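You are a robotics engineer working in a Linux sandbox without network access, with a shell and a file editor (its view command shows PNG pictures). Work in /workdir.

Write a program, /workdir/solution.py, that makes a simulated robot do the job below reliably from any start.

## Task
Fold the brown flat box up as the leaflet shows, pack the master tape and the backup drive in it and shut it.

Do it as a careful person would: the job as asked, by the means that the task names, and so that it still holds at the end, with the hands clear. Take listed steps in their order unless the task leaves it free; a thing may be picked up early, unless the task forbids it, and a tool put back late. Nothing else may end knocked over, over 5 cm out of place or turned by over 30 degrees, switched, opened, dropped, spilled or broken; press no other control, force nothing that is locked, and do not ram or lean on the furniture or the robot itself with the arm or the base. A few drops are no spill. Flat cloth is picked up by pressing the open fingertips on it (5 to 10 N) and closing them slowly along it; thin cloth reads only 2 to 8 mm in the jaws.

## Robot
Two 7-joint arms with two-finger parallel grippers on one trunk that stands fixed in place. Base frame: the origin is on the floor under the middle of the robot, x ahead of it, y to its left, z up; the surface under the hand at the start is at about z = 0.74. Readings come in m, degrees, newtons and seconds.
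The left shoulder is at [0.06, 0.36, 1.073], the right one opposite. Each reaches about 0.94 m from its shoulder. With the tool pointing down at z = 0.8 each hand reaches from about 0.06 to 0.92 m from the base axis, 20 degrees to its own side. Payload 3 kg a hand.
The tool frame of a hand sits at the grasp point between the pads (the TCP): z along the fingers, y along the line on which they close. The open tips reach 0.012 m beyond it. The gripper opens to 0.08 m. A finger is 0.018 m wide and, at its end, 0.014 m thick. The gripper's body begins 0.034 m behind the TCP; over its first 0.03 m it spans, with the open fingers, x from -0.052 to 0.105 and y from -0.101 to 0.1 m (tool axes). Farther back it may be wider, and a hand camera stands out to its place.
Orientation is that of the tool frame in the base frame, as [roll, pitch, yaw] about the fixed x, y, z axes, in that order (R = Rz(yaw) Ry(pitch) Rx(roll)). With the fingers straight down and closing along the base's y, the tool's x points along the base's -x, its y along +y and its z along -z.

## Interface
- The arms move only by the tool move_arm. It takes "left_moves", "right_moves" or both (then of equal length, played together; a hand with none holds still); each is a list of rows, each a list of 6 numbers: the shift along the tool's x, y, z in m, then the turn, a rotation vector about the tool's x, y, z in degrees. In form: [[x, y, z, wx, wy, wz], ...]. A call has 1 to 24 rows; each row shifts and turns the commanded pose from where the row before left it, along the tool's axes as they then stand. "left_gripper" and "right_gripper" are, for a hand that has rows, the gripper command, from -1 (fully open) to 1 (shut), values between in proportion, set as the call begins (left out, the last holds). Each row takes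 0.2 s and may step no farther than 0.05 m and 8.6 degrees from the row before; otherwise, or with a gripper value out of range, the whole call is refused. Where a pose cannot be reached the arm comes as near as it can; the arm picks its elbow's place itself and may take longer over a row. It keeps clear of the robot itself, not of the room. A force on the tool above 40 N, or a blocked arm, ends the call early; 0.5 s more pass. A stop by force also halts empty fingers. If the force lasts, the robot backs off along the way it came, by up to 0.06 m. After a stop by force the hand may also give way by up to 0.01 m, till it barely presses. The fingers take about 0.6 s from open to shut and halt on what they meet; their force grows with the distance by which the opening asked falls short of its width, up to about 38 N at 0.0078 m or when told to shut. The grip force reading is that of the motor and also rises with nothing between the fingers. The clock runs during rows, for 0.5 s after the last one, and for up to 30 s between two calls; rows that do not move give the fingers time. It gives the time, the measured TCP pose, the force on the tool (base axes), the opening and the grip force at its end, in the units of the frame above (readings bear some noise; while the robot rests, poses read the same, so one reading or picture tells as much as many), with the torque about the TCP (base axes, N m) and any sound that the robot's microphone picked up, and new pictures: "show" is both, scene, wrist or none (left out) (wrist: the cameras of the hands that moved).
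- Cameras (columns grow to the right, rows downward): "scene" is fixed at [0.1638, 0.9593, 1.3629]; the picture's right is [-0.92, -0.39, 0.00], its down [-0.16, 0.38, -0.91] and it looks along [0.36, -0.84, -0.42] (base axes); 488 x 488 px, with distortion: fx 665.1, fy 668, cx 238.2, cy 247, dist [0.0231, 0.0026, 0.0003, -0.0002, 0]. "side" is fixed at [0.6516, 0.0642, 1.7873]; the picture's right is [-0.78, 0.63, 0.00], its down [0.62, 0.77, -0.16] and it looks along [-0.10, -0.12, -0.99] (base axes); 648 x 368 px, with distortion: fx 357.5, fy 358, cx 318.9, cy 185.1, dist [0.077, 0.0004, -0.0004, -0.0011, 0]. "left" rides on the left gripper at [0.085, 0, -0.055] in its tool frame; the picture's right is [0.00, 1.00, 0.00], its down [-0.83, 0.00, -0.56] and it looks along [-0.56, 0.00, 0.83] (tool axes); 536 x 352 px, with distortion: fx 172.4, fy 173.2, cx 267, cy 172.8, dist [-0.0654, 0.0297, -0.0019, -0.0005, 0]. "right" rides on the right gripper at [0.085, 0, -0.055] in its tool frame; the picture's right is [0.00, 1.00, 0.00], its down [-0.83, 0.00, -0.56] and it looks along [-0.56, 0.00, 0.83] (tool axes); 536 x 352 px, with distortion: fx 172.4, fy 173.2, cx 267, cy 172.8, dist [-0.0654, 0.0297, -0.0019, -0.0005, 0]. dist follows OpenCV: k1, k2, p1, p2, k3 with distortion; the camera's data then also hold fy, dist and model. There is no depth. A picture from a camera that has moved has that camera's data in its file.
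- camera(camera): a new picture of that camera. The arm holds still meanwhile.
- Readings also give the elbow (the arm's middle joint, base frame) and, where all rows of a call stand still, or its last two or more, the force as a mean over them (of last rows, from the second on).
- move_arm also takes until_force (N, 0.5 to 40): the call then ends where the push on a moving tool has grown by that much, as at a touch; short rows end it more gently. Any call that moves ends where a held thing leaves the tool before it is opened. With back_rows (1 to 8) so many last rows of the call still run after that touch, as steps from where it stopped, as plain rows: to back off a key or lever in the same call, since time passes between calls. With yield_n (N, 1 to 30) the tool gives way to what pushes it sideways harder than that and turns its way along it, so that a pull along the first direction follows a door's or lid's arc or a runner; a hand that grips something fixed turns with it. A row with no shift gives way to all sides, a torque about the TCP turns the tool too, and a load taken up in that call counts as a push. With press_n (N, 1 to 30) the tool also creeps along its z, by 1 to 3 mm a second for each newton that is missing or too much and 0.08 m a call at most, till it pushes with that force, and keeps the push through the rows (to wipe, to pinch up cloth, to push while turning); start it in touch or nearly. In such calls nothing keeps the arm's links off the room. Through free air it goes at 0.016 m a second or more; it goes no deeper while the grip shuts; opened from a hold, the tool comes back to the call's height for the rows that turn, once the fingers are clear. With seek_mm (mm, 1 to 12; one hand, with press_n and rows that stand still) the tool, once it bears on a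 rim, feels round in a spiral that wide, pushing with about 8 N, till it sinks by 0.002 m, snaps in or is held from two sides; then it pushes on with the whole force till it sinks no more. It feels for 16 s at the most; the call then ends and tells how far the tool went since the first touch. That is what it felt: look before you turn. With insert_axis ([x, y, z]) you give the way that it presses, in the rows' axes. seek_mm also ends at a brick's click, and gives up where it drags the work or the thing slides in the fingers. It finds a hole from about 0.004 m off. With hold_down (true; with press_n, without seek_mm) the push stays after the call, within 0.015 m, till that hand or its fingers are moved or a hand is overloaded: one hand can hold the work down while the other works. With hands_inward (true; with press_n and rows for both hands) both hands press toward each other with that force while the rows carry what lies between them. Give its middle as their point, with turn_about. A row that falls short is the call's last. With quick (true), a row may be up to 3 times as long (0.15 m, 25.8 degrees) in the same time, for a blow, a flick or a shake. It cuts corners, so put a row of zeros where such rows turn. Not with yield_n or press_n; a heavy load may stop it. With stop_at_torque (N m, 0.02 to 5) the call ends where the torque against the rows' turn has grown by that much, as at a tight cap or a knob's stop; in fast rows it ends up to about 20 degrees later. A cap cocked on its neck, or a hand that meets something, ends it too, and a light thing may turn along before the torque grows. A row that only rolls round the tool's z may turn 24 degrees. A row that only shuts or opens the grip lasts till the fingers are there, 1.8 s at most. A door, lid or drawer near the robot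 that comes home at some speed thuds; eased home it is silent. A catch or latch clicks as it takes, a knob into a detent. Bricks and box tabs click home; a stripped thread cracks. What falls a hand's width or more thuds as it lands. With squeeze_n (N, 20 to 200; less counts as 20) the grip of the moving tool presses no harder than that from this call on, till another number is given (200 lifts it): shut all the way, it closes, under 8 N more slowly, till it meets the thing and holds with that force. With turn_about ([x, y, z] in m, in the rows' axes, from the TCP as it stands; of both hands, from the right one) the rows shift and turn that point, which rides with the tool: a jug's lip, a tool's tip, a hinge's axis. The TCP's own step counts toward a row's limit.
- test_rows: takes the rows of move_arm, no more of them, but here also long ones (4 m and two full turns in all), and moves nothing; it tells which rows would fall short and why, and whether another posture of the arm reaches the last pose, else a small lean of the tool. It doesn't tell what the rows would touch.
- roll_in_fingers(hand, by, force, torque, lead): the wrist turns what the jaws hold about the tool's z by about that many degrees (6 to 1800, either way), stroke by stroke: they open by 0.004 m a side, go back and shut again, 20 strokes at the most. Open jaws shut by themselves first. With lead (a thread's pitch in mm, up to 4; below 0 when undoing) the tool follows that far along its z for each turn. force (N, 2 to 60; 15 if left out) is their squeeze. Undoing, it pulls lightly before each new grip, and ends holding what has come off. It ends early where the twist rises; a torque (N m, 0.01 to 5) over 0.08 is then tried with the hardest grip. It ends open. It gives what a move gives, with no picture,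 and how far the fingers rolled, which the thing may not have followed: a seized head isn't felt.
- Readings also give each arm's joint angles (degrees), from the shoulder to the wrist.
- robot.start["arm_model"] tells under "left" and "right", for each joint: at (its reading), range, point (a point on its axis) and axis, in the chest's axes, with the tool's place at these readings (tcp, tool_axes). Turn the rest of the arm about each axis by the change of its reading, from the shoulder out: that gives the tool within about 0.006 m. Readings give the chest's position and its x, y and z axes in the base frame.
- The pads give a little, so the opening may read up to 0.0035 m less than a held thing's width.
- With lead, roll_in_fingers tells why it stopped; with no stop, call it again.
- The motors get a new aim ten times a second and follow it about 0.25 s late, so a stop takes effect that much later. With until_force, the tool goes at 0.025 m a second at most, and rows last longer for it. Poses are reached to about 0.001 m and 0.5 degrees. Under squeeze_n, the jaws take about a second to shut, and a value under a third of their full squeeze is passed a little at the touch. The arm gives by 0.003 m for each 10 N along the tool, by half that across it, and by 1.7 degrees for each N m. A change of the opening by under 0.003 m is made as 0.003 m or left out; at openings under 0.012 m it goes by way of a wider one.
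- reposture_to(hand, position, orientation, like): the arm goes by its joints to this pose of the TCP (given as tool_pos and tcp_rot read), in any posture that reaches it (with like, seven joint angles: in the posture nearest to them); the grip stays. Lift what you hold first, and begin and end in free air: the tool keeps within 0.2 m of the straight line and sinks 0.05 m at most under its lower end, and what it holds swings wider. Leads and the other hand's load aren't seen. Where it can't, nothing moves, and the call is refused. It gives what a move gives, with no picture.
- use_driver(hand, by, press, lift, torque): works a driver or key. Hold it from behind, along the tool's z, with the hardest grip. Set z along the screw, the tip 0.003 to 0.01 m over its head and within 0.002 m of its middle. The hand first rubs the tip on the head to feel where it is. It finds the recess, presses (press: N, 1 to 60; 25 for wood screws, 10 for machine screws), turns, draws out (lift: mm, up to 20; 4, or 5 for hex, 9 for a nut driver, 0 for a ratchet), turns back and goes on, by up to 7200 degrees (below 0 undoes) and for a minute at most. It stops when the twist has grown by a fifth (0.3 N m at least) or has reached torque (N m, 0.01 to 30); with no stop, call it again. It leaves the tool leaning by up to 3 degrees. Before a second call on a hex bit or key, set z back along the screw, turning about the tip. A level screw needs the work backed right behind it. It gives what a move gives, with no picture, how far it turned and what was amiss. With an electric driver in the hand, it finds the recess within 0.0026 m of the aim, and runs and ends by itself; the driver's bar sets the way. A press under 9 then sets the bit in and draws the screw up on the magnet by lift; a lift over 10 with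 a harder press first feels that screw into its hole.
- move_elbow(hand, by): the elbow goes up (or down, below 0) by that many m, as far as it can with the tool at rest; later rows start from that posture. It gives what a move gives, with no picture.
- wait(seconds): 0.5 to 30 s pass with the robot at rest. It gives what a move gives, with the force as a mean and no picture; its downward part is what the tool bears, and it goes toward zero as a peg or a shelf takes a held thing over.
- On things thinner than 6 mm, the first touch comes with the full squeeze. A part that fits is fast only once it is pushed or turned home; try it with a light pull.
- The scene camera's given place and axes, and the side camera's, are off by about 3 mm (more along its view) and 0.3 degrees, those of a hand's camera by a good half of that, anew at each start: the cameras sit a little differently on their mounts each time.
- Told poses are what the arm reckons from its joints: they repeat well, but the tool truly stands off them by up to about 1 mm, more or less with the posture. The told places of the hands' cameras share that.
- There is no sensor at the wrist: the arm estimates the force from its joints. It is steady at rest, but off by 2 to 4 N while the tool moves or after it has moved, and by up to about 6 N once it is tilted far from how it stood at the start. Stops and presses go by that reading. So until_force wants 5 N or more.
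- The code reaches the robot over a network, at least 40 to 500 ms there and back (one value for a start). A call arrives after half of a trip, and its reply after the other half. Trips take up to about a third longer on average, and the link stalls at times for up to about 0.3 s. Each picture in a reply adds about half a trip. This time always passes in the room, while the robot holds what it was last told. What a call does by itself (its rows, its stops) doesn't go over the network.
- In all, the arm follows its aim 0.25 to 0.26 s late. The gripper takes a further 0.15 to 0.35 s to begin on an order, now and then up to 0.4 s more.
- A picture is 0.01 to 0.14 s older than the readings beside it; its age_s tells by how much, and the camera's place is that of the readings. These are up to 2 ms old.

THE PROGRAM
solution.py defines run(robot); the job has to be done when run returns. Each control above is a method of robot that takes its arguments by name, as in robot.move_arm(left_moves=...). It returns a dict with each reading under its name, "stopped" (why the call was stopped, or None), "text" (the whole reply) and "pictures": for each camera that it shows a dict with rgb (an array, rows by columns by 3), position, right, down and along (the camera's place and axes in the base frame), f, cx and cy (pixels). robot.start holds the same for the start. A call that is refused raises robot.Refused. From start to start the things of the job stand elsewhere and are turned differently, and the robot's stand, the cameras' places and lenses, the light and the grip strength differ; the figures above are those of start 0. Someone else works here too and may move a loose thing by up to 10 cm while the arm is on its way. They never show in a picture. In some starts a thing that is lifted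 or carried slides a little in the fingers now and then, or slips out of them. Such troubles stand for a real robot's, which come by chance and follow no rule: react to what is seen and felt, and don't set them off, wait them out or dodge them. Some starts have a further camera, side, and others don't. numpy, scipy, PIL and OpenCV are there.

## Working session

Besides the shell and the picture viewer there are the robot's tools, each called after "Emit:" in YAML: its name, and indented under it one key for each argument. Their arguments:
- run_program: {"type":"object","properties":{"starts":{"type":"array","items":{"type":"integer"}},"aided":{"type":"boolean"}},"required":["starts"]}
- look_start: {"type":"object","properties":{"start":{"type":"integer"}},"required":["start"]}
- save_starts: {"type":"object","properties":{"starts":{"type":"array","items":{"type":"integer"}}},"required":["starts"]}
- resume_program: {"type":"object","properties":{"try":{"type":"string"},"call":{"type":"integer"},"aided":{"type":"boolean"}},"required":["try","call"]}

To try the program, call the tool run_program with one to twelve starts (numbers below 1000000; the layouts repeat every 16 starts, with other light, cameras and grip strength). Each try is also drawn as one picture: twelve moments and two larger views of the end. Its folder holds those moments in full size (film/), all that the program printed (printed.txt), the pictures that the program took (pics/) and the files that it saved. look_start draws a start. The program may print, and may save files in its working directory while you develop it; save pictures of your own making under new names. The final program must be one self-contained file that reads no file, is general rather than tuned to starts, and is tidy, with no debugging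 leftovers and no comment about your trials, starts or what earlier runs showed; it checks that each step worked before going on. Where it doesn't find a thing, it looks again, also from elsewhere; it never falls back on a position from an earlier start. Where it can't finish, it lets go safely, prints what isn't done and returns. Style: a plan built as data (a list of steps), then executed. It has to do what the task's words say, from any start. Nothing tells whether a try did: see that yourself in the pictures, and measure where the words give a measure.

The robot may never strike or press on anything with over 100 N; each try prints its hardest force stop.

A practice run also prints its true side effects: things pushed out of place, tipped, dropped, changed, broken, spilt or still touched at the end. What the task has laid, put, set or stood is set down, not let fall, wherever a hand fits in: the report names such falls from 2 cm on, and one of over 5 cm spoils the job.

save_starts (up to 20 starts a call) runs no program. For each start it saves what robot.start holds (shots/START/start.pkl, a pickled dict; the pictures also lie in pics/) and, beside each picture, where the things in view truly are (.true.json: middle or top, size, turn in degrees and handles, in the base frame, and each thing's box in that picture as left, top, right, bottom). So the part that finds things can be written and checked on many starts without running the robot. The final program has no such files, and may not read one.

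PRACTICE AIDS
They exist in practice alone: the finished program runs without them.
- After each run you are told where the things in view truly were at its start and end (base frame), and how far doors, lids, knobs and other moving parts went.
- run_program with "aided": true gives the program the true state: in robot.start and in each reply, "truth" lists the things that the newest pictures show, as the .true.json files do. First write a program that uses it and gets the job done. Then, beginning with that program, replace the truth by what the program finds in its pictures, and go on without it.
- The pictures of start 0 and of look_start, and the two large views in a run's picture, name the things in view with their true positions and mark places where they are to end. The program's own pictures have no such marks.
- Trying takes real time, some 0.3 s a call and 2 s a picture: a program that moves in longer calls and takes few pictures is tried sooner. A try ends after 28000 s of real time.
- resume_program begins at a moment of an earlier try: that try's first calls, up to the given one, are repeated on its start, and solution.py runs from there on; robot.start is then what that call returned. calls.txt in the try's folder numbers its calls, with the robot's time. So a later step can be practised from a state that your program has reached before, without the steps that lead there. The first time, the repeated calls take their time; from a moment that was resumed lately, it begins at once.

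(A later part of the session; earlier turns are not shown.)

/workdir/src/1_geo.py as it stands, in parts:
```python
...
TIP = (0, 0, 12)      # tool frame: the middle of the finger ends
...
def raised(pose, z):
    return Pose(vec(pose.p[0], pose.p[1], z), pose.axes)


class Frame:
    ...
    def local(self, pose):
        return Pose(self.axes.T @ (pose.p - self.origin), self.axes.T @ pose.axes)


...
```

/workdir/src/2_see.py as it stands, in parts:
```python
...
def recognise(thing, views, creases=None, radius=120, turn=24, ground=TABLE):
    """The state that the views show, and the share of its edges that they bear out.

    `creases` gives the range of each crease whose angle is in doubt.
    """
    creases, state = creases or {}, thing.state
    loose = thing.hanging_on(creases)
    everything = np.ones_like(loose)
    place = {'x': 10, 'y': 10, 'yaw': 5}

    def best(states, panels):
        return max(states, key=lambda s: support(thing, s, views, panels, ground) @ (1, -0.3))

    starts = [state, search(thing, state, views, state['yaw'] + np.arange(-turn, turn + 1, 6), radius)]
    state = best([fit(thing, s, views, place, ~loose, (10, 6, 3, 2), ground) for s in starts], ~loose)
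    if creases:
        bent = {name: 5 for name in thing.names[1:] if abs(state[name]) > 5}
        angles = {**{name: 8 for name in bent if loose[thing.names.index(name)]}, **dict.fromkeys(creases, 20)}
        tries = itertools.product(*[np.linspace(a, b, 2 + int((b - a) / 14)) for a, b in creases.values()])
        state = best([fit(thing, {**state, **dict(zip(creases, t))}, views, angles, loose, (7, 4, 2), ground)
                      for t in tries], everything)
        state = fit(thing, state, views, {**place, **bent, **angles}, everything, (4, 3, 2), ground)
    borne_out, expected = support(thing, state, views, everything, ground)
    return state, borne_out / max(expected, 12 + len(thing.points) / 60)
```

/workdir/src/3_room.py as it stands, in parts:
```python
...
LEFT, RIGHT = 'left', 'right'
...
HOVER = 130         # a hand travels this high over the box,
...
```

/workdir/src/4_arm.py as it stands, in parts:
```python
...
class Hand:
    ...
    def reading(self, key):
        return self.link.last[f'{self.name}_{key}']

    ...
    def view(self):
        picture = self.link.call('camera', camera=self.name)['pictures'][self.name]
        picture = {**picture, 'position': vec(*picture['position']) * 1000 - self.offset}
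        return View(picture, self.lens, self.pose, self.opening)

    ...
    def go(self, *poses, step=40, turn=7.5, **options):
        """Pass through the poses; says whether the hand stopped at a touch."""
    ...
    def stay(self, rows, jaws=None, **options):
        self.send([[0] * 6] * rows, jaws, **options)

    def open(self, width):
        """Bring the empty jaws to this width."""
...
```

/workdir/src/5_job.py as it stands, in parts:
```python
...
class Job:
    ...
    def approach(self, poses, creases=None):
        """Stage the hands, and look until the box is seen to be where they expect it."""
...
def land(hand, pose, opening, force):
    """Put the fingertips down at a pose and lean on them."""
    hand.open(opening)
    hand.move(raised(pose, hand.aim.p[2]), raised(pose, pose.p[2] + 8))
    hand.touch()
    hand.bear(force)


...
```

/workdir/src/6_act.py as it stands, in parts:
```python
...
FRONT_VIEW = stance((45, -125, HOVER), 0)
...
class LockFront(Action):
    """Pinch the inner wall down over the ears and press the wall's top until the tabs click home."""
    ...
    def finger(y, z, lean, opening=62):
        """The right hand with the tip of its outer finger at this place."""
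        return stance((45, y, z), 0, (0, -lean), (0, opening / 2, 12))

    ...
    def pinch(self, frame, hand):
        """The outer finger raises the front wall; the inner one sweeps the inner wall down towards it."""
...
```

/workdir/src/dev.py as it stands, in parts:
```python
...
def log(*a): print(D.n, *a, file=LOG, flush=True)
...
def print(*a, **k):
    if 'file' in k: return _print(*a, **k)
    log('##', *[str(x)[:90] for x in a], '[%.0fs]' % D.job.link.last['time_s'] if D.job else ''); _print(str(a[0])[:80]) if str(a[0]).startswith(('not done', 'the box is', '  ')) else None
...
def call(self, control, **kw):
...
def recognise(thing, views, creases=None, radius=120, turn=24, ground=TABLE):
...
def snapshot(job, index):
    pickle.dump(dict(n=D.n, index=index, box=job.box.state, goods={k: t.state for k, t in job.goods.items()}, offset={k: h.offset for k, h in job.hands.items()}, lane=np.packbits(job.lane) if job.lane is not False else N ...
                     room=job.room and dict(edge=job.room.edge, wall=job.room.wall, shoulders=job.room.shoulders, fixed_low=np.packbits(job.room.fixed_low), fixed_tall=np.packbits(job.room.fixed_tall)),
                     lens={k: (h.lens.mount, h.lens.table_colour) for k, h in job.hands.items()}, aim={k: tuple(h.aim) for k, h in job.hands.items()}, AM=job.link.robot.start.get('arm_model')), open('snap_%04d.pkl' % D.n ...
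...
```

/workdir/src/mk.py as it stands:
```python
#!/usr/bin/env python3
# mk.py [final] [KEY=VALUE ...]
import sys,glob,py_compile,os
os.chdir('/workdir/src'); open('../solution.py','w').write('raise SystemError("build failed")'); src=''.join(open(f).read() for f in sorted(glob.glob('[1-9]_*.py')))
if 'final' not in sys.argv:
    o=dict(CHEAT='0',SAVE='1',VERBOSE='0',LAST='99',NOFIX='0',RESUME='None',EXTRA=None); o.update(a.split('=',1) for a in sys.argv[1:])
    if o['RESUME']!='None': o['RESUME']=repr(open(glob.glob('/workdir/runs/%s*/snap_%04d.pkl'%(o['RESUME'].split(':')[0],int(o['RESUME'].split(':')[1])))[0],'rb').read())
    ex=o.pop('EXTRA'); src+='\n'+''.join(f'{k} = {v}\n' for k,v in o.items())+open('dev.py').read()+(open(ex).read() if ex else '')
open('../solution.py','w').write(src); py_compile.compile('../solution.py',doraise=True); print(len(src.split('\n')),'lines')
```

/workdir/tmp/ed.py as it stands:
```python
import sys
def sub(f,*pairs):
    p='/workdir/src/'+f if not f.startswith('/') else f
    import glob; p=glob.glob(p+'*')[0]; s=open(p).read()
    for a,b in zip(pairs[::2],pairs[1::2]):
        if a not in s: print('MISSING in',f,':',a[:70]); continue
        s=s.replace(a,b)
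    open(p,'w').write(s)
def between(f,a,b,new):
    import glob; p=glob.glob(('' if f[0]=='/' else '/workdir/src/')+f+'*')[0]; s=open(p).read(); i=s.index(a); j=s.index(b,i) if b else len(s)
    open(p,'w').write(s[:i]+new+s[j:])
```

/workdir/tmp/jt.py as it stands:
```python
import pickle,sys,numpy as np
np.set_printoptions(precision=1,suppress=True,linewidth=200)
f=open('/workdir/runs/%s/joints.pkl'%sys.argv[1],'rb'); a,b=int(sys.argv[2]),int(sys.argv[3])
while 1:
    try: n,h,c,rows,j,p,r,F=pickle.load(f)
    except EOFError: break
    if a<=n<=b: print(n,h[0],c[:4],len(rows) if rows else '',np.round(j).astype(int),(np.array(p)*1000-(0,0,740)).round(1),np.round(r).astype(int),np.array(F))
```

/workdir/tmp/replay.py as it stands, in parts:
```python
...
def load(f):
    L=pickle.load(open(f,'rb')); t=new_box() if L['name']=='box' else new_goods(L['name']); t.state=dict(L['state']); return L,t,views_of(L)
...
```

View /workdir/tmp/a.png

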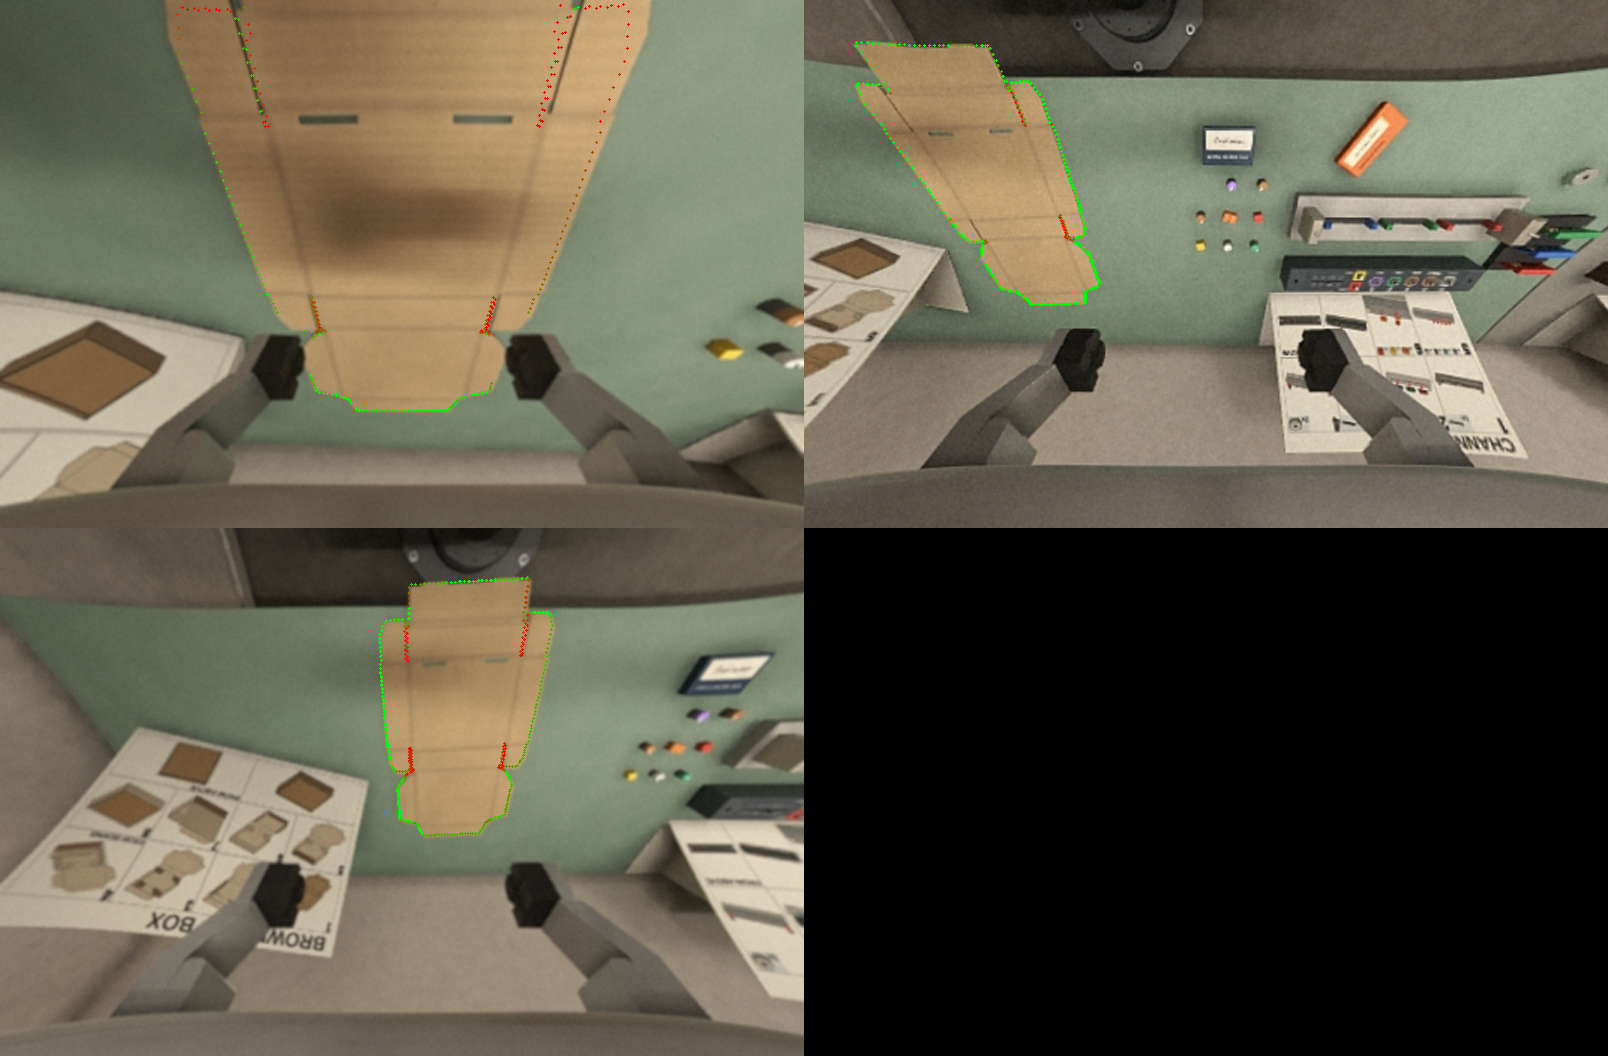

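```bash
cd /workdir; cat src/tr.py src/tr2.py src/x.py src/y.py; cat tmp/evc.py tmp/evalc.py 2>/dev/null | head -40; ls runs/106_start32/snap*; nproc; python3 tmp/jt.py 106_start32 350 398 | cut -c1-150 | head -60
```

```text
_send=Hand.send
def send(self,rows,jaws=None,**o):
    try: return _send(self,rows,jaws,**o)
    finally:
        if getattr(D,'tr',0) and self.pose.p[2]<40:
            p=D.job.box.frame.local(self.pose); log('   ',self.name[0],p.p+p.axes@TIP,tool_angles(p.axes,0)[1:],'F',D.job.box.frame.axes.T@self.reading('force'),'w%.1f g%.0f'%(self.opening,self.reading('grip_force')), 'P' if 'press_n' in o else '')
Hand.send=send
def traced(cls):
    f=cls.run
    def g(self,job):
        D.tr=1
        try: f(self,job)
        finally: D.tr=0
    cls.run=g

_send=Hand.send
def send(self,rows,jaws=None,**o):
    try: return _send(self,rows,jaws,**o)
    finally:
        if getattr(D,'tr',0) and self.pose.p[2]<85 and self.name[0]=='r':
            self.link.call('camera', camera=RIGHT); T=D.truth['box']
            p=D.job.box.frame.local(self.pose); log('   ',self.name[0],(p.p+p.axes@TIP).round(),'F',(D.job.box.frame.axes.T@self.reading('force')).round(),'w%.1f g%.0f'%(self.opening,self.reading('grip_force')),'|',*['%.0f'%T[k] for k in ('front wall','wall top','inner wall','left front ear','right front ear')],'|%d %d %d'%(T['x'],T['y'],T['yaw']))
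Hand.send=send
D.tr=1
_send2=Hand.send
def send2(self,rows,jaws=None,**o):
    try: return _send2(self,rows,jaws,**o)
    finally: log('   ',self.name[0],self.pose.p,tool_angles(self.pose.axes,180),'F',vec(*self.reading('force')),vec(*self.reading('joint angles')).round(),vec(*self.reading('elbow'))*1000)
Hand.send=send2
_fold=Crease.fold
def fold(self, frame, hand):
    if self.name!='inner wall': return _fold(self,frame,hand)
    K=['FW','WT','IW']; peek(hand,'lifted',K)
    depth, clear = self.depth, min(75, 0.56 * self.peak - 18)
    hand.move(*map(frame, self.descent((8, 5, 4), 8)))
    path = [self.toe(depth - 4, 4, 8), self.toe(0.73 * depth, 0.68 * depth - 8)]
    path += [self.arc(angle) for angle in [*np.arange(50, self.peak - 5, 15), self.peak]]
    hand.go(*map(frame, path), step=7); st(hand,'peak',TOE); peek(hand,'',K)
    for angle in [*np.arange(self.peak - 15, clear, -15), clear]:
        hand.go(frame(self.arc(angle)),step=8); st(hand,str(angle),TOE); peek(hand,'',K)
    hand.go(frame(self.toe(depth * cos(clear) + 8, depth + 14)), step=8); peek(hand,'',K)
Crease.fold=fold
import sys,glob,os,multiprocessing as mp
from replay import *
def job(f):
    try:
        L,t,vs=load(f)
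        if not L['creases'] or any(k not in L['truth'] for k in L['creases']): return None
        s,q=recognise(t,vs,L['creases'],L['radius'],L['turn'],L['ground'])
        return f[8:],len(vs),q,[(k,round(s[k]),round(L['truth'][k]),round(L['got'][k])) for k in L['creases']]
    except Exception as e: return None
if __name__=='__main__':
    fs=[f for p in sys.argv[1:] for f in sorted(glob.glob('../runs/%s*/look*box.pkl'%p))]
    with mp.Pool(2) as P: R=[r for r in P.map(job,fs) if r]
    print(len(R),'looks')
    for f,n,q,e in R:
        if any(abs(a-b)>7 or abs(c-b)>7 for k,a,b,c in e): print(f[:-8],n,'q%.2f'%q,*['%s %d/%d(was %d)'%x for x in e])
runs/106_start32/snap_0000.pkl
runs/106_start32/snap_0010.pkl
runs/106_start32/snap_0026.pkl
runs/106_start32/snap_0048.pkl
runs/106_start32/snap_0067.pkl
runs/106_start32/snap_0098.pkl
runs/106_start32/snap_0106.pkl
runs/106_start32/snap_0114.pkl
runs/106_start32/snap_0127.pkl
runs/106_start32/snap_0163.pkl
runs/106_start32/snap_0184.pkl
runs/106_start32/snap_0211.pkl
runs/106_start32/snap_0229.pkl
runs/106_start32/snap_0248.pkl
runs/106_start32/snap_0267.pkl
runs/106_start32/snap_0295.pkl
runs/106_start32/snap_0321.pkl
runs/106_start32/snap_0346.pkl
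runs/106_start32/snap_0398.pkl
runs/106_start32/snap_0464.pkl
runs/106_start32/snap_0529.pkl
runs/106_start32/snap_0598.pkl
runs/106_start32/snap_0674.pkl
runs/106_start32/snap_0715.pkl
runs/106_start32/snap_0756.pkl
runs/106_start32/snap_0795.pkl
2
350 r move 2 [-43  46  78 133 -60  55 -19] [467.5 -71.9 142.6] [-180    0  -86] [-0.7  0.8  0.4]
351 l move 4 [ -9  68  50  83 -57  57 -30] [681.5  28.9  24.1] [180   0  95] [1.3 0.  1.5]
352 l move 6 [ -8  68  49  82 -57  56 -30] [681.7  28.6  15.7] [180   0  95] [1.5 0.8 1.7]
353 l move 3 [ -8  68  49  82 -57  56 -30] [682.   28.5  15.5] [-180    0   95] [-1.2  1.8 12.6]
354 l move 3 [ -8  68  49  82 -57  56 -30] [682.1  28.5  15.4] [-180    0   95] [-4.5  4.  20.4]
355 l move 1 [ -8  68  49  82 -57  56 -30] [682.2  28.4  15.4] [-180    0   95] [-6.   4.8 24.4]
356 l move 1 [ -8  68  49  82 -57  56 -30] [682.3  28.3  15.2] [-180    0   95] [-6.6  5.2 26.5]
357 r move 8 [ -26   45   57  138 -124   48   34] [480.2 -73.1  43.6] [-144    0  -86] [-0.5  0.   2.1]
358 r move 10 [ -25   44   56  134 -131   51   37] [524.7 -69.4  65.8] [-135    0  -86] [-3.6 -0.2 -0.9]
359 r move 2 [ -25   44   56  135 -131   51   38] [522.3 -69.8  64.3] [-135    0  -85] [-2.9 -0.4  2. ]
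360 r move 1 [ -26   45   57  134 -129   50   35] [520.6 -70.   62.1] [-137    0  -85] [-2.4  0.5 -0.6]
361 r move 2 [ -26   45   56  133 -123   46   30] [520.1 -70.   59.8] [-142    0  -86] [-2.4  0.1  2.2]
362 r move 5 [-27  48  56 128 -97  40   5] [523.9 -69.6  51.9] [-160    0  -86] [-3.1 -1.3  2.3]
363 r move 4 [-28  54  58 123 -77  46 -13] [525.4 -69.   44.1] [-174    0  -85] [1.2 0.7 5. ]
364 r move 3 [-28  56  59 120 -71  49 -19] [523.8 -69.5  38.1] [-180    0  -85] [3.4 1.4 3.4]
365 r move 3 [-28  56  59 120 -71  49 -19] [524.8 -69.3  37.2] [-179    0  -86] [10.7  2.9 10.4]
366 r move 1 [-29  57  59 121 -72  49 -18] [524.5 -69.3  37.3] [-179    0  -86] [ 9.7  2.4 10.3]
367 r move 4 [-29  56  59 121 -72  49 -18] [524.4 -69.3  37.3] [-179    0  -86] [10.   2.6  9.9]
368 l move 3 [-12  60  54  86 -52  62 -31] [680.9  29.7 109.9] [-180    0   95] [ 2.6 -0.2  0.1]
369 l move 1 [-12  60  54  85 -52  63 -31] [682.7  27.6 111.8] [-180    0   95] [ 2.1 -0.5  1.3]
370 l move 5 [-33  48  64 127 -58  34 -16] [511.9  28.2 111.4] [-180   15   94] [ 2.6  0.  -1. ]
371 l move 2 [-28  51  58 125 -62  31 -14] [511.8  28.3  73.3] [-180   15   94] [ 2.4  0.2 -0.4]
372 l move 6 [-27  52  56 125 -63  30 -14] [512.   28.2  61.4] [-180   15   94] [0.9 0.9 1.2]
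373 l move 3 [-27  52  56 125 -63  30 -14] [512.   28.1  60.9] [180  15  94] [-0.7  2.8 12.3]
374 l move 1 [-27  51  56 125 -63  29 -13] [511.8  28.1  60.8] [180  15  94] [-1.8  3.7 17.6]
375 r move 4 [-29  56  59 121 -72  49 -18] [521.1 -69.1  37.5] [-178    0  -86] [ 1.2  0.2 -0.3]
376 r move 3 [-28  56  58 121 -73  48 -17] [521.8 -68.6  34.5] [-178    0  -86] [-1.2 -1.6 10.9]
377 l move 3 [-27  51  55 125 -63  29 -13] [511.9  28.   60.6] [180  15  94] [-3.3  5.7 27.1]
378 l move 1 [-27  51  55 125 -63  29 -13] [511.9  27.9  60.5] [180  15  94] [-3.6  6.1 29.7]
379 l move 1 [-26  51  55 125 -63  29 -13] [512.   27.9  60.5] [180  15  94] [-4.3  6.4 32.3]
380 r move 5 [-28  56  58 121 -73  48 -17] [522.  -68.8  34.1] [-178    0  -86] [ 1.3 -0.9  9.4]
381 r move 4 [-28  56  58 121 -73  48 -17] [522.1 -68.9  34.2] [-178    0  -86] [2.  0.1 0. ]
382 r move 5 [-28  56  58 121 -73  48 -17] [522.  -68.9  34.2] [-178    0  -86] [ 1.5 -0.4  2.9]
383 r move 4 [-28  56  58 121 -73  48 -17] [522.1 -69.   34.3] [-178    0  -86] [ 2.3 -0.1  3.3]
384 l move 1 [-26  51  55 125 -63  29 -13] [512.3  27.4  60.6] [180  15  94] [-3.5  4.6 34.5]
385 r move 5 [-28  56  58 121 -73  48 -17] [522.1 -69.2  34.2] [-178    0  -86] [ 1.7 -0.3  2.9]
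386 r move 4 [-28  56  58 121 -73  48 -17] [522.2 -69.2  34.3] [-178    0  -86] [-0.4 -1.6  3.7]
387 r move 5 [-28  56  58 121 -73  48 -17] [522.2 -69.2  34.3] [-178    0  -86] [ 1.8 -0.5  2.8]
388 r move 4 [-28  56  58 121 -73  48 -17] [522.2 -69.3  34.3] [-178    0  -86] [2.4 0.1 3.1]
389 r move 5 [-28  56  58 121 -73  48 -17] [522.2 -69.3  34.3] [-178    0  -86] [ 1.7 -0.1  2.9]
390 r move 4 [-28  56  58 121 -73  48 -17] [522.3 -69.4  34.4] [-178    0  -86] [2.1 0.  2.9]
391 l move 6 [-39  42  65 121 -50  51 -29] [575.9 131.8 142.6] [-180    0   95] [ 0.6 -1.2 -0.9]
392 r move 4 [-28  56  58 121 -73  48 -17] [522.9 -68.1  33.9] [-178    0  -86] [ 0.3 -0.2  2. ]
393 r move 4 [-44  44  79 134 -60  53 -19] [466.9 -73.  147.5] [-178    0  -86] [0.7 0.2 0.2]
394 r move 1 [-43  46  78 133 -59  54 -20] [467.6 -73.5 141.9] [180   0 -86] [-0.3 -0.1  0.6]
395 l repo 7 [ -25  -43   13  155   10   68 -109] [379.5 420.4 342.5] [180   0  90] [ 2.4  0.4 -0.9]
396 r repo 7 [-41  45  83 129 -56  59 -19] [465.  -39.1 183.1] [-180    0  -85] [ 0.9 -1.  -1.4]
397 r move 2 [-41  45  83 129 -56  59 -19] [464.9 -38.7 182.8] [-180    0  -85] [ 0.5 -0.7 -0.9]
```

```bash
cd /workdir/tmp; cat reroom.py | head -20; python3 - <<'E'
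from ed import *
sub('2_', """    place = {'x': 10, 'y': 10, 'yaw': 5}

    def best""", """    calibrated = all(view.lens.mount.any() for view in views)
    place = {'x': 10, 'y': 10, 'yaw': 5, **({} if calibrated else {'z': 2})}

    def best""",
"""    return state, borne_out / max""", """    return {**state, 'z': thing.state['z']}, borne_out / max""")
E
cd ../src; ./mk.py RESUME=106_start32:346 EXTRA=tr2.py LAST=15 NOFIX=1; cd ../tmp; cat > evz.py <<'E'
import sys,glob,os,multiprocessing as mp
from replay import *
def job(f):
    L,t,vs=load(f) if not pickle.load(open(f,'rb'))['views'][0][1].any() else (None,0,0)
    if not L or 'x' not in L['truth']: return None
    s,q=recognise(t,vs,L['creases'],L['radius'],L['turn'],L['ground']); T=L['truth']
    e=lambda s: np.hypot(s['x']-T['x'],s['y']-T['y'])
    return f[8:],L['name'],len(vs),q,L['q'],e(s),e(L['got'])
if __name__=='__main__':
    fs=[f for p in sys.argv[1:] for f in sorted(glob.glob('../runs/%s*/look_00*.pkl'%p))]
    R=[r for r in map(job,fs) if r]
    for box in (1,0):
      for n in (1,2,4):
        A=np.array([r[3:] for r in R if (r[1]=='box')==box and r[2]==n])
        if len(A): print('box' if box else 'goods',n,len(A),'q new/old min',A[:,:2].min(0).round(2).tolist(),'mean',A[:,:2].mean(0).round(2).tolist(),'err mean',A[:,2:].mean(0),'max',A[:,2:].max(0))
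E
nohup python3 evz.py 106 > evz.out 2>&1 &
```

```text
import sys; sys.path.insert(0,'/workdir/tmp')
from maps import *
def views_of(L):
    vs=[]
    for (pic,tool,op),mount,tc in L['views']:
        l=Lens(); l.mount=mount; l.table_colour=tc
        if abs(pic['position'][2])<3: pic={**pic,'position':vec(*pic['position'])*1000-UP*740}; tool=(tool[0]-UP*740,tool[1])
        vs.append(View({**pic,'rgb':cv2.imdecode(pic['rgb'],1)},l,Pose(*tool),op))
    return vs
def reroom(d):
    snaps=sorted(glob.glob(d+'/snap*')); S=pickle.load(open(snaps[1],'rb')); 
    L=pickle.load(open(d+'/look_%04d_box.pkl'%S['n'],'rb')); vs=views_of(L)
    for s in (S['box'],*S['goods'].values()): s['z']=0
    if S['room']['shoulders']['left'][2]>700: 1/0
    box=new_box(); box.state=S['box']; goods={k:new_goods(k) for k in GOODS}
    for k in goods: goods[k].state=S['goods'][k]
    r=Room(vs,box,goods.values(),S['room']['shoulders']); return S,r,box,goods,vs
if __name__=='__main__':
    ims=[]
    for d in sys.argv[2:]:
1816 lines
```

Emit:
resume_program:
  try: "106_start32"
  call: 346
  aided: true

```text
start 32: the program ran to its end; ended at 1299 s after 433 calls; force stops 1, the hardest at 40 N; side effects: masters box front is still touched; masters box inner is still touched; picture: runs/107_start32/film.png
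truly, at the start (base frame, m): brown flat box middle [0.578, -0.058, 0.741], turned -84.0 degrees; master tape middle [0.588, 0.163, 0.748], turned -59.0 degrees; brown flat box inside top [0.58, -0.058, 0.743], turned -84.0 degrees; backup drive middle [0.759, 0.183, 0.749], turned 74.0 degrees; brown flat box right side middle [0.59, -0.166, 0.741], turned to 0.0 degrees (shut 90.0, open 0.0); brown flat box right back ear middle [0.687, -0.155, 0.741], turned to 0.0 degrees (shut 90.0, open 0.0); brown flat box back wall middle [0.676, -0.047, 0.741], turned to -0.0 degrees (shut 90.0, open 0.0); brown flat box right front ear middle [0.49, -0.177, 0.741], turned to -0.0 degrees (shut 90.0, open 0.0); purple strip knob middle [0.558, 0.378, 0.749], turned -110.0 degrees; brown flat box right lid wing middle [0.782, -0.135, 0.741], turned to 0.0 degrees (shut 90.0, open 0.0); brown strip knob middle [0.618, 0.326, 0.749], turned -80.0 degrees; brown flat box front wall middle [0.48, -0.069, 0.741], turned to -0.0 degrees (shut 90.0, open 0.0); orange fader cap middle [0.618, 0.378, 0.748], turned -105.0 degrees; brown strip knob middle [0.558, 0.43, 0.749], turned -125.0 degrees; brown flat box lid middle [0.768, -0.037, 0.741], turned to 0.0 degrees (shut 90.0, open 0.0); brown flat box wall top middle [0.456, -0.072, 0.741], turned to -0.0 degrees (shut 90.0, open 0.0)
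truly, at the end (base frame, m): brown flat box middle [0.454, -0.01, 0.86], turned -79.0 degrees; master tape middle [0.473, 0.329, 0.748], turned -90.0 degrees; brown flat box inside top [0.455, -0.009, 0.861], turned -79.0 degrees; backup drive middle [0.464, 0.457, 0.749], turned 90.0 degrees; brown flat box right front ear middle [0.396, -0.068, 0.911], turned to 89.5 degrees (shut 90.0, open 0.0); brown flat box wall top middle [0.388, -0.006, 0.915], turned to 76.1 degrees (shut 90.0, open 0.0); brown flat box inner wall middle [0.392, -0.011, 0.895], turned to 93.1 degrees (shut 90.0, open 0.0); brown flat box front wall middle [0.382, -0.013, 0.895], turned to 88.7 degrees (shut 90.0, open 0.0); brown flat box right side middle [0.472, -0.084, 0.905], turned to 89.5 degrees (shut 90.0, open 0.0); brown flat box left front ear middle [0.374, 0.043, 0.877], turned to 89.5 degrees (shut 90.0, open 0.0); brown flat box right back ear middle [0.543, -0.052, 0.884], turned to 81.1 degrees (shut 90.0, open 0.0); brown flat box left side middle [0.441, 0.079, 0.856], turned to 90.2 degrees (shut 90.0, open 0.0); brown flat box back wall middle [0.549, 0.003, 0.842], turned to -0.6 degrees (shut 90.0, open 0.0); brown flat box left back ear middle [0.52, 0.066, 0.848], turned to 82.3 degrees (shut 90.0, open 0.0); brown flat box lid middle [0.639, 0.015, 0.822], turned to -1.1 degrees (shut 90.0, open 0.0); brown flat box right lid wing middle [0.66, -0.077, 0.849], turned to 0.1 degrees (shut 90.0, open 0.0)
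truly, parts that move: brown flat box right side turns from 90 (shut) to 0 (open) degrees: 0 at the start, -0.1 to 161.8 on the way, 89.5 at the end; brown flat box right back ear turns from 90 (shut) to 0 (open) degrees: 0 at the start, -78.9 to 161.7 on the way, 81.1 at the end; brown flat box back wall turns from 90 (shut) to 0 (open) degrees: -0 at the start, -0.6 to 2.7 on the way, -0.6 at the end; brown flat box right front ear turns from 90 (shut) to 0 (open) degrees: -0 at the start, -78.9 to 160.9 on the way, 89.5 at the end; brown flat box right lid wing turns from 90 (shut) to 0 (open) degrees: 0 at the start, 0 to 0.1 on the way, 0.1 at the end; brown flat box front wall turns from 90 (shut) to 0 (open) degrees: -0 at the start, -0.3 to 89.5 on the way, 88.7 at the end; brown flat box lid turns from 90 (shut) to 0 (open) degrees: 0 at the start, -1.1 to 2.7 on the way, -1.1 at the end; brown flat box wall top turns from 90 (shut) to 0 (open) degrees: -0 at the start, -0 to 111.5 on the way, 76.1 at the end
  the right jaws are held up
```

```bash
cd /workdir; cat tmp/evz.out; ./L | cut -c1-120 | head -60
```

```text
box 1 66 q new/old min [0.7, 0.45] mean [0.8, 0.74] err mean [2.7 2.9] max [5.7 7.2]
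box 2 8 q new/old min [0.73, 0.73] mean [0.78, 0.76] err mean [5.8 5.8] max [6.5 6.4]
box 4 11 q new/old min [0.69, 0.69] mean [0.74, 0.74] err mean [2.3 2.4] max [5.1 4.9]
goods 1 52 q new/old min [0.22, 0.22] mean [0.91, 0.88] err mean [3.3 3.4] max [44.9 44.9]
goods 2 3 q new/old min [0.82, 0.82] mean [0.89, 0.89] err mean [3.  2.9] max [3.5 3.3]
goods 4 22 q new/old min [0.71, 0.7] mean [0.82, 0.82] err mean [2.  2.1] max [4.  4.1]
== runs/107_start32
346 ## lock the inner wall in its slots [733s]
349 see box 1 [589 -19 -85] q0.85 err [-0.1 -0 0.6] FW 43/34 WT 9/56 IW 79/37 
357 r [45 -105 33] F [-2 -1 2] w61.9 g0 | 26 59 39 83 82 |591 -19 -86
359 r [45 -59 56] F [-0 -5 1] w62.6 g1 | 80 56 37 88 88 |591 -20 -85
361 r [45 -62 54] F [-1 -3 0] w55.1 g2 | 79 56 37 88 88 |592 -20 -85
363 r [45 -64 53] F [-1 -2 -0] w47.9 g2 | 79 56 37 88 88 |592 -20 -85
365 r [45 -64 49] F [0 -2 -0] w40.8 g2 | 81 56 37 88 88 |592 -20 -85
367 r [45 -64 40] F [1 -1 3] w33.7 g0 | 82 64 41 88 88 |592 -20 -85
369 r [45 -66 32] F [-0 1 6] w27.2 g1 | 86 75 60 89 89 |592 -20 -85
371 r [45 -69 25] F [-2 3 4] w21.1 g2 | 88 90 68 90 90 |592 -20 -85
373 r [45 -68 24] F [-1 8 13] w16.7 g8 | 88 91 69 90 90 |591 -20 -85
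375 r [45 -69 24] F [-2 10 12] w16.3 g20 | 88 90 72 90 90 |591 -20 -85
377 r [45 -69 24] F [-2 10 12] w16.0 g20 | 88 89 72 90 90 |591 -20 -85
388 r [45 -71 25] F [-1 1 0] w15.6 g3 | 88 86 78 90 90 |589 -21 -85
390 r [44 -70 22] F [-1 0 11] w16.7 g5 | 88 86 77 90 90 |589 -21 -85
393 r [44 -70 21] F [-0 1 9] w16.3 g20 | 88 86 76 90 90 |589 -21 -85
395 r [44 -70 22] F [-2 2 -0] w16.7 g7 | 88 87 76 90 90 |589 -21 -86
398 r [45 -70 22] F [-1 1 -0] w16.3 g20 | 88 87 76 90 90 |589 -21 -86
400 r [45 -70 22] F [-2 1 -0] w16.7 g6 | 88 87 75 90 90 |589 -22 -86
403 r [45 -70 22] F [-2 1 3] w16.3 g20 | 88 87 75 90 90 |589 -22 -86
405 r [45 -70 22] F [-2 2 3] w16.7 g7 | 88 88 75 90 90 |590 -22 -86
407 r [45 -70 22] F [-2 1 3] w16.3 g20 | 88 88 74 90 90 |590 -22 -86
409 r [45 -70 22] F [-2 2 3] w16.7 g7 | 88 88 74 90 90 |590 -22 -86
411 r [45 -70 22] F [-0 2 3] w16.3 g21 | 88 88 74 90 90 |590 -22 -86
413 r [45 -70 22] F [-3 2 0] w16.7 g6 | 88 88 74 90 90 |590 -22 -86
416 r [45 -70 22] F [-3 0 2] w29.9 g1 | 87 83 60 89 89 |587 -22 -86
420 SND heard: thud
422 see box 1 [535 6 -93] q0.89 err [0.8 -0.6 0.4] FW 58/50 WT 7/57 IW 88/44 
422 -> NOT OK
422 ## lock the inner wall in its slots [824s]
425 see box 1 [532 6 -93] q0.83 err [-2.1 -1.1 0.4] FW 58/50 WT 7/57 IW 88/44 
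435 r [45 -106 34] F [0 -2 2] w61.5 g0 | 48 60 46 86 86 |535 6 -93
437 r [45 -58 57] F [-2 -4 0] w61.9 g2 | 82 57 44 89 89 |535 6 -93
439 r [45 -61 55] F [-0 -2 1] w54.1 g0 | 81 57 44 89 89 |535 6 -93
441 r [45 -63 53] F [-0 -1 0] w47.6 g1 | 80 56 44 89 89 |535 6 -93
443 r [45 -65 50] F [-1 -1 0] w40.1 g1 | 80 56 44 89 89 |535 5 -93
445 r [45 -64 40] F [1 -3 3] w34.3 g1 | 80 63 45 89 89 |535 5 -93
447 r [45 -66 32] F [-0 -0 6] w25.2 g1 | 84 73 63 89 89 |535 5 -93
449 r [45 -68 25] F [-3 3 1] w21.1 g2 | 88 86 71 89 89 |535 5 -93
451 r [45 -68 24] F [-1 10 9] w16.7 g7 | 88 89 72 90 90 |535 5 -93
453 r [45 -68 24] F [-1 9 10] w16.0 g20 | 88 87 75 90 90 |535 5 -93
455 r [45 -68 24] F [-1 9 10] w15.6 g20 | 88 87 76 90 90 |535 5 -93
464 r [45 -71 24] F [-1 1 -1] w15.3 g3 | 88 83 82 90 90 |532 5 -93
466 r [44 -70 21] F [1 -1 10] w16.0 g5 | 88 83 82 90 90 |532 5 -93
469 r [44 -70 21] F [0 1 10] w16.0 g20 | 88 84 81 90 90 |532 5 -93
471 r [44 -70 21] F [-0 1 1] w16.3 g5 | 88 84 81 90 90 |532 5 -93
474 r [44 -70 21] F [-0 0 1] w15.6 g20 | 88 84 80 90 90 |532 5 -93
476 r [44 -70 21] F [0 1 3] w16.3 g5 | 88 84 80 90 90 |532 5 -93
479 r [45 -70 21] F [0 1 3] w16.0 g20 | 88 85 79 90 90 |532 5 -93
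481 r [45 -70 21] F [0 1 3] w16.7 g5 | 88 85 78 90 90 |532 5 -93
483 r [45 -70 21] F [0 1 3] w16.0 g20 | 88 85 78 90 90 |532 5 -93
485 r [45 -70 21] F [-0 1 2] w16.7 g5 | 88 86 78 90 90 |532 4 -93
487 r [45 -70 21] F [-0 1 2] w16.3 g20 | 88 86 77 90 90 |532 4 -93
489 r [45 -70 21] F [-0 1 2] w16.7 g6 | 88 86 77 90 90 |532 4 -93
492 r [44 -71 22] F [-1 0 2] w29.9 g1 | 87 81 64 89 89 |529 5 -93
497 SND heard: thud
498 see box 1 [485 34 -98] q0.80 err [0.4 0.7 -0 ] FW 50/50 WT 89/57 IW 95/47 
498 -> NOT OK
498 ## lock the inner wall in its slots [916s]
```

```bash
cd /workdir; for d in runs/09[5-9]_* runs/10[0-6]_*; do [ -f $d/log.txt ] || continue; a=$(awk '/## lock the inner/{n++} /see box/ && !n{l=$0} /SND.*click/{c++} END{if(n){sub(/.*q[01]\.[0-9]* /,"",l); sub(/err \[[^]]*\]/,"",l); print l, "| locks",n,"clicks",c}}' $d/log.txt); [ -n "$a" ] && echo "${d#runs/} $a"; done | cut -c1-110; sed -n '200,203p' runs/106_start32/calls.txt | cut -c1-250
```

```text
101_start10   FW 48/40 IW 69/88  | locks 1 clicks 1
104_start17   FW 40/39 IW 78/80  | locks 1 clicks 1
104_start18   FW 42/41 IW 78/81  | locks 1 clicks 1
104_start19   FW 50/44 WT 10/48 IW 76/42  | locks 1 clicks 1
104_start21   FW 40/39 IW 77/82  | locks 1 clicks 1
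104_start25   FW 39/39 IW 77/80  | locks 3 clicks 1
104_start30   FW 38/39 IW 77/81  | locks 5 clicks 1
105_start20   FW 48/42 WT 9/38 IW 77/50  | locks 2 clicks 1
106_start32   FW 43/34 WT 9/56 IW 79/37  | locks 8 clicks 
106_start37   FW 38/39 IW 80/80  | locks 1 clicks 1
106_start38   FW 38/39 IW 80/80  | locks 1 clicks 1
106_start39   FW 36/34 IW 76/80  | locks 1 clicks 1
106_start40   FW 39/40 IW 79/80  | locks 1 clicks 1
106_start42   FW 41/40 IW 77/80  | locks 1 clicks 1
106_start43   FW 41/40 IW 80/80  | locks 1 clicks 1
106_start44   FW 42/40 IW 74/80  | locks 1 clicks 1
106_start45   FW 39/40 IW 80/81  | locks 1 clicks 1
106_start47   FW 40/40 IW 78/80  | locks 1 clicks 1
200 392.8 s move_arm
201 394.8 s move_arm
202 400.0 s move_arm
203 402.7 s move_arm
```

```bash
cd /workdir/src; cat > z.py <<'E'
def tl(h,tag=''):
    h.link.call('camera', camera=RIGHT); T=D.truth['box']; r=D.job.hands[RIGHT]
    p=D.job.box.frame.local(r.pose); log('   ',tag,(p.p+p.axes@TIP).round(),'F',(D.job.box.frame.axes.T@r.reading('force')).round(),'w%.1f g%.0f'%(r.opening,r.reading('grip_force')),'|',*['%.0f'%T[k] for k in ('front wall','wall top','inner wall')],'|%d %d %d'%(T['x'],T['y'],T['yaw']))
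def lrun(self, job):
    frame, hand, holder = job.approach({RIGHT: FRONT_VIEW, LEFT: raised(self.hold, HOVER)})
    hand.open(62)
    land(holder, frame(self.hold), 80, 27)
    self.pinch(frame, hand); tl(hand,'pinch'); snapshot(job,15)
    hand.stay(5,0,squeeze_n=200); tl(hand,'sq')
    for z,w in ((14,22),(7,24),(7,16),(7,14)):
        hand.stay(3,w); hand.aim=hand.pose; tl(hand,'open')
        hand.go(frame(self.finger(-77.5,z,0,w)),step=3); tl(hand,'down')
        with suppress(Slipped): hand.stay(5,0,squeeze_n=200)
        tl(hand,'sq')
    raise Halt
LockFront.run=lrun
E
./mk.py RESUME=106_start32:346 EXTRA=z.py LAST=15 NOFIX=1
```

```text
1823 lines
```

Emit:
resume_program:
  try: "106_start32"
  call: 346
  aided: true

```text
start 32: the program ran to its end; ended at 795 s after 48 calls; force stops 0; side effects: masters box is still touched; masters box front is still touched; masters box inner is still touched; masters box lid is still touched; picture: runs/108_start32/film.png
truly, at the start (base frame, m): brown flat box middle [0.578, -0.058, 0.741], turned -84.0 degrees; master tape middle [0.588, 0.163, 0.748], turned -59.0 degrees; brown flat box inside top [0.58, -0.058, 0.743], turned -84.0 degrees; backup drive middle [0.759, 0.183, 0.749], turned 74.0 degrees; brown flat box right side middle [0.59, -0.166, 0.741], turned to 0.0 degrees (shut 90.0, open 0.0); brown flat box right back ear middle [0.687, -0.155, 0.741], turned to 0.0 degrees (shut 90.0, open 0.0); brown flat box back wall middle [0.676, -0.047, 0.741], turned to -0.0 degrees (shut 90.0, open 0.0); brown flat box right front ear middle [0.49, -0.177, 0.741], turned to -0.0 degrees (shut 90.0, open 0.0); purple strip knob middle [0.558, 0.378, 0.749], turned -110.0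 degrees; brown flat box right lid wing middle [0.782, -0.135, 0.741], turned to 0.0 degrees (shut 90.0, open 0.0); brown strip knob middle [0.618, 0.326, 0.749], turned -80.0 degrees; brown flat box front wall middle [0.48, -0.069, 0.741], turned to -0.0 degrees (shut 90.0, open 0.0); orange fader cap middle [0.618, 0.378, 0.748], turned -105.0 degrees; brown strip knob middle [0.558, 0.43, 0.749], turned -125.0 degrees; brown flat box lid middle [0.768, -0.037, 0.741], turned to 0.0 degrees (shut 90.0, open 0.0); brown flat box wall top middle [0.456, -0.072, 0.741], turned to -0.0 degrees (shut 90.0, open 0.0)
truly, at the end (base frame, m): brown flat box middle [0.593, -0.019, 0.741], turned -85.0 degrees; master tape middle [0.473, 0.329, 0.748], turned -90.0 degrees; brown flat box inside top [0.594, -0.019, 0.743], turned -85.0 degrees; backup drive middle [0.464, 0.457, 0.749], turned 90.0 degrees; brown flat box right front ear middle [0.524, -0.085, 0.763], turned to 89.6 degrees (shut 90.0, open 0.0); brown flat box left back ear middle [0.663, 0.049, 0.763], turned to 83.3 degrees (shut 90.0, open 0.0); brown flat box back wall middle [0.691, -0.011, 0.741], turned to 0.1 degrees (shut 90.0, open 0.0); brown flat box front wall middle [0.516, -0.026, 0.763], turned to 90.0 degrees (shut 90.0, open 0.0); brown flat box inner wall middle [0.523, -0.025, 0.764], turned to 98.5 degrees (shut 90.0, open 0.0); brown flat box wall top middle [0.52, -0.025, 0.785], turned to 82.1 degrees (shut 90.0, open 0.0); brown flat box right side middle [0.6, -0.106, 0.763], turned to 89.2 degrees (shut 90.0, open 0.0); brown flat box left front ear middle [0.515, 0.034, 0.763], turned to 89.6 degrees (shut 90.0, open 0.0); brown flat box right back ear middle [0.674, -0.076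, 0.763], turned to 82.1 degrees (shut 90.0, open 0.0); brown flat box lid middle [0.783, -0.004, 0.741], turned to -0.0 degrees (shut 90.0, open 0.0); brown flat box left side middle [0.586, 0.067, 0.763], turned to 89.2 degrees (shut 90.0, open 0.0); brown flat box left lid wing middle [0.778, 0.094, 0.742], turned to 0.2 degrees (shut 90.0, open 0.0)
truly, parts that move: brown flat box right side turns from 90 (shut) to 0 (open) degrees: 0 at the start, 0 to 89.2 on the way, 89.2 at the end; brown flat box right back ear turns from 90 (shut) to 0 (open) degrees: 0 at the start, 0 to 82.1 on the way, 82.1 at the end; brown flat box back wall turns from 90 (shut) to 0 (open) degrees: -0 at the start, -0 to 0.1 on the way, 0.1 at the end; brown flat box right front ear turns from 90 (shut) to 0 (open) degrees: -0 at the start, -0 to 90 on the way, 89.6 at the end; brown flat box right lid wing turns from 90 (shut) to 0 (open) degrees: 0 at the start, 0 to 0.1 on the way, 0.1 at the end; brown flat box front wall turns from 90 (shut) to 0 (open) degrees: -0 at the start, -0 to 90.6 on the way, 90 at the end; brown flat box lid turns from 90 (shut) to 0 (open) degrees: 0 at the start, -0.1 to 0 on the way, -0 at the end; brown flat box wall top turns from 90 (shut) to 0 (open) degrees: -0 at the start, -0 to 91.7 on the way, 82.1 at the end
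```

```bash
cd /workdir; ./L | cut -c1-120 | head -60
```

```text
== runs/108_start32
346 ## lock the inner wall in its slots [733s]
349 see box 1 [589 -19 -85] q0.85 err [-0.1 -0 0.7] FW 43/34 WT 9/56 IW 79/37 
368 pinch [45 -69 24] F [-2 10 12] w16.0 g20 | 88 89 72 |591 -20 -85
370 sq [45 -69 24] F [-2 9 12] w16.0 g20 | 88 89 73 |591 -20 -85
372 open [45 -68 25] F [0 2 2] w23.1 g1 | 88 86 66 |591 -20 -85
374 down [45 -68 15] F [0 9 16] w24.5 g5 | 88 92 68 |591 -20 -85
376 sq [45 -69 14] F [1 7 14] w17.7 g21 | 88 82 84 |590 -20 -86
378 open [45 -68 14] F [0 2 2] w24.5 g1 | 88 79 82 |590 -20 -86
380 down [46 -68 3] F [0 4 6] w25.2 g2 | 88 84 80 |590 -20 -86
382 sq [46 -71 3] F [4 -8 10] w9.2 g20 | 91 72 108 |591 -20 -86
384 open [46 -72 4] F [1 1 0] w16.3 g0 | 89 79 100 |591 -20 -86
386 down [45 -68 4] F [1 -3 -2] w16.7 g1 | 89 80 99 |591 -20 -86
387 SND heard: click, click
388 sq [46 -70 4] F [2 -6 -0] w9.2 g20 | 90 81 99 |593 -19 -85
390 open [45 -70 4] F [0 1 -1] w14.3 g0 | 89 81 98 |593 -19 -85
392 down [45 -68 8] F [1 -0 -1] w14.3 g0 | 89 81 98 |593 -19 -85
394 sq [44 -69 8] F [3 -4 3] w9.2 g20 | 90 82 98 |593 -19 -85
394 halt
394 real 60s
```

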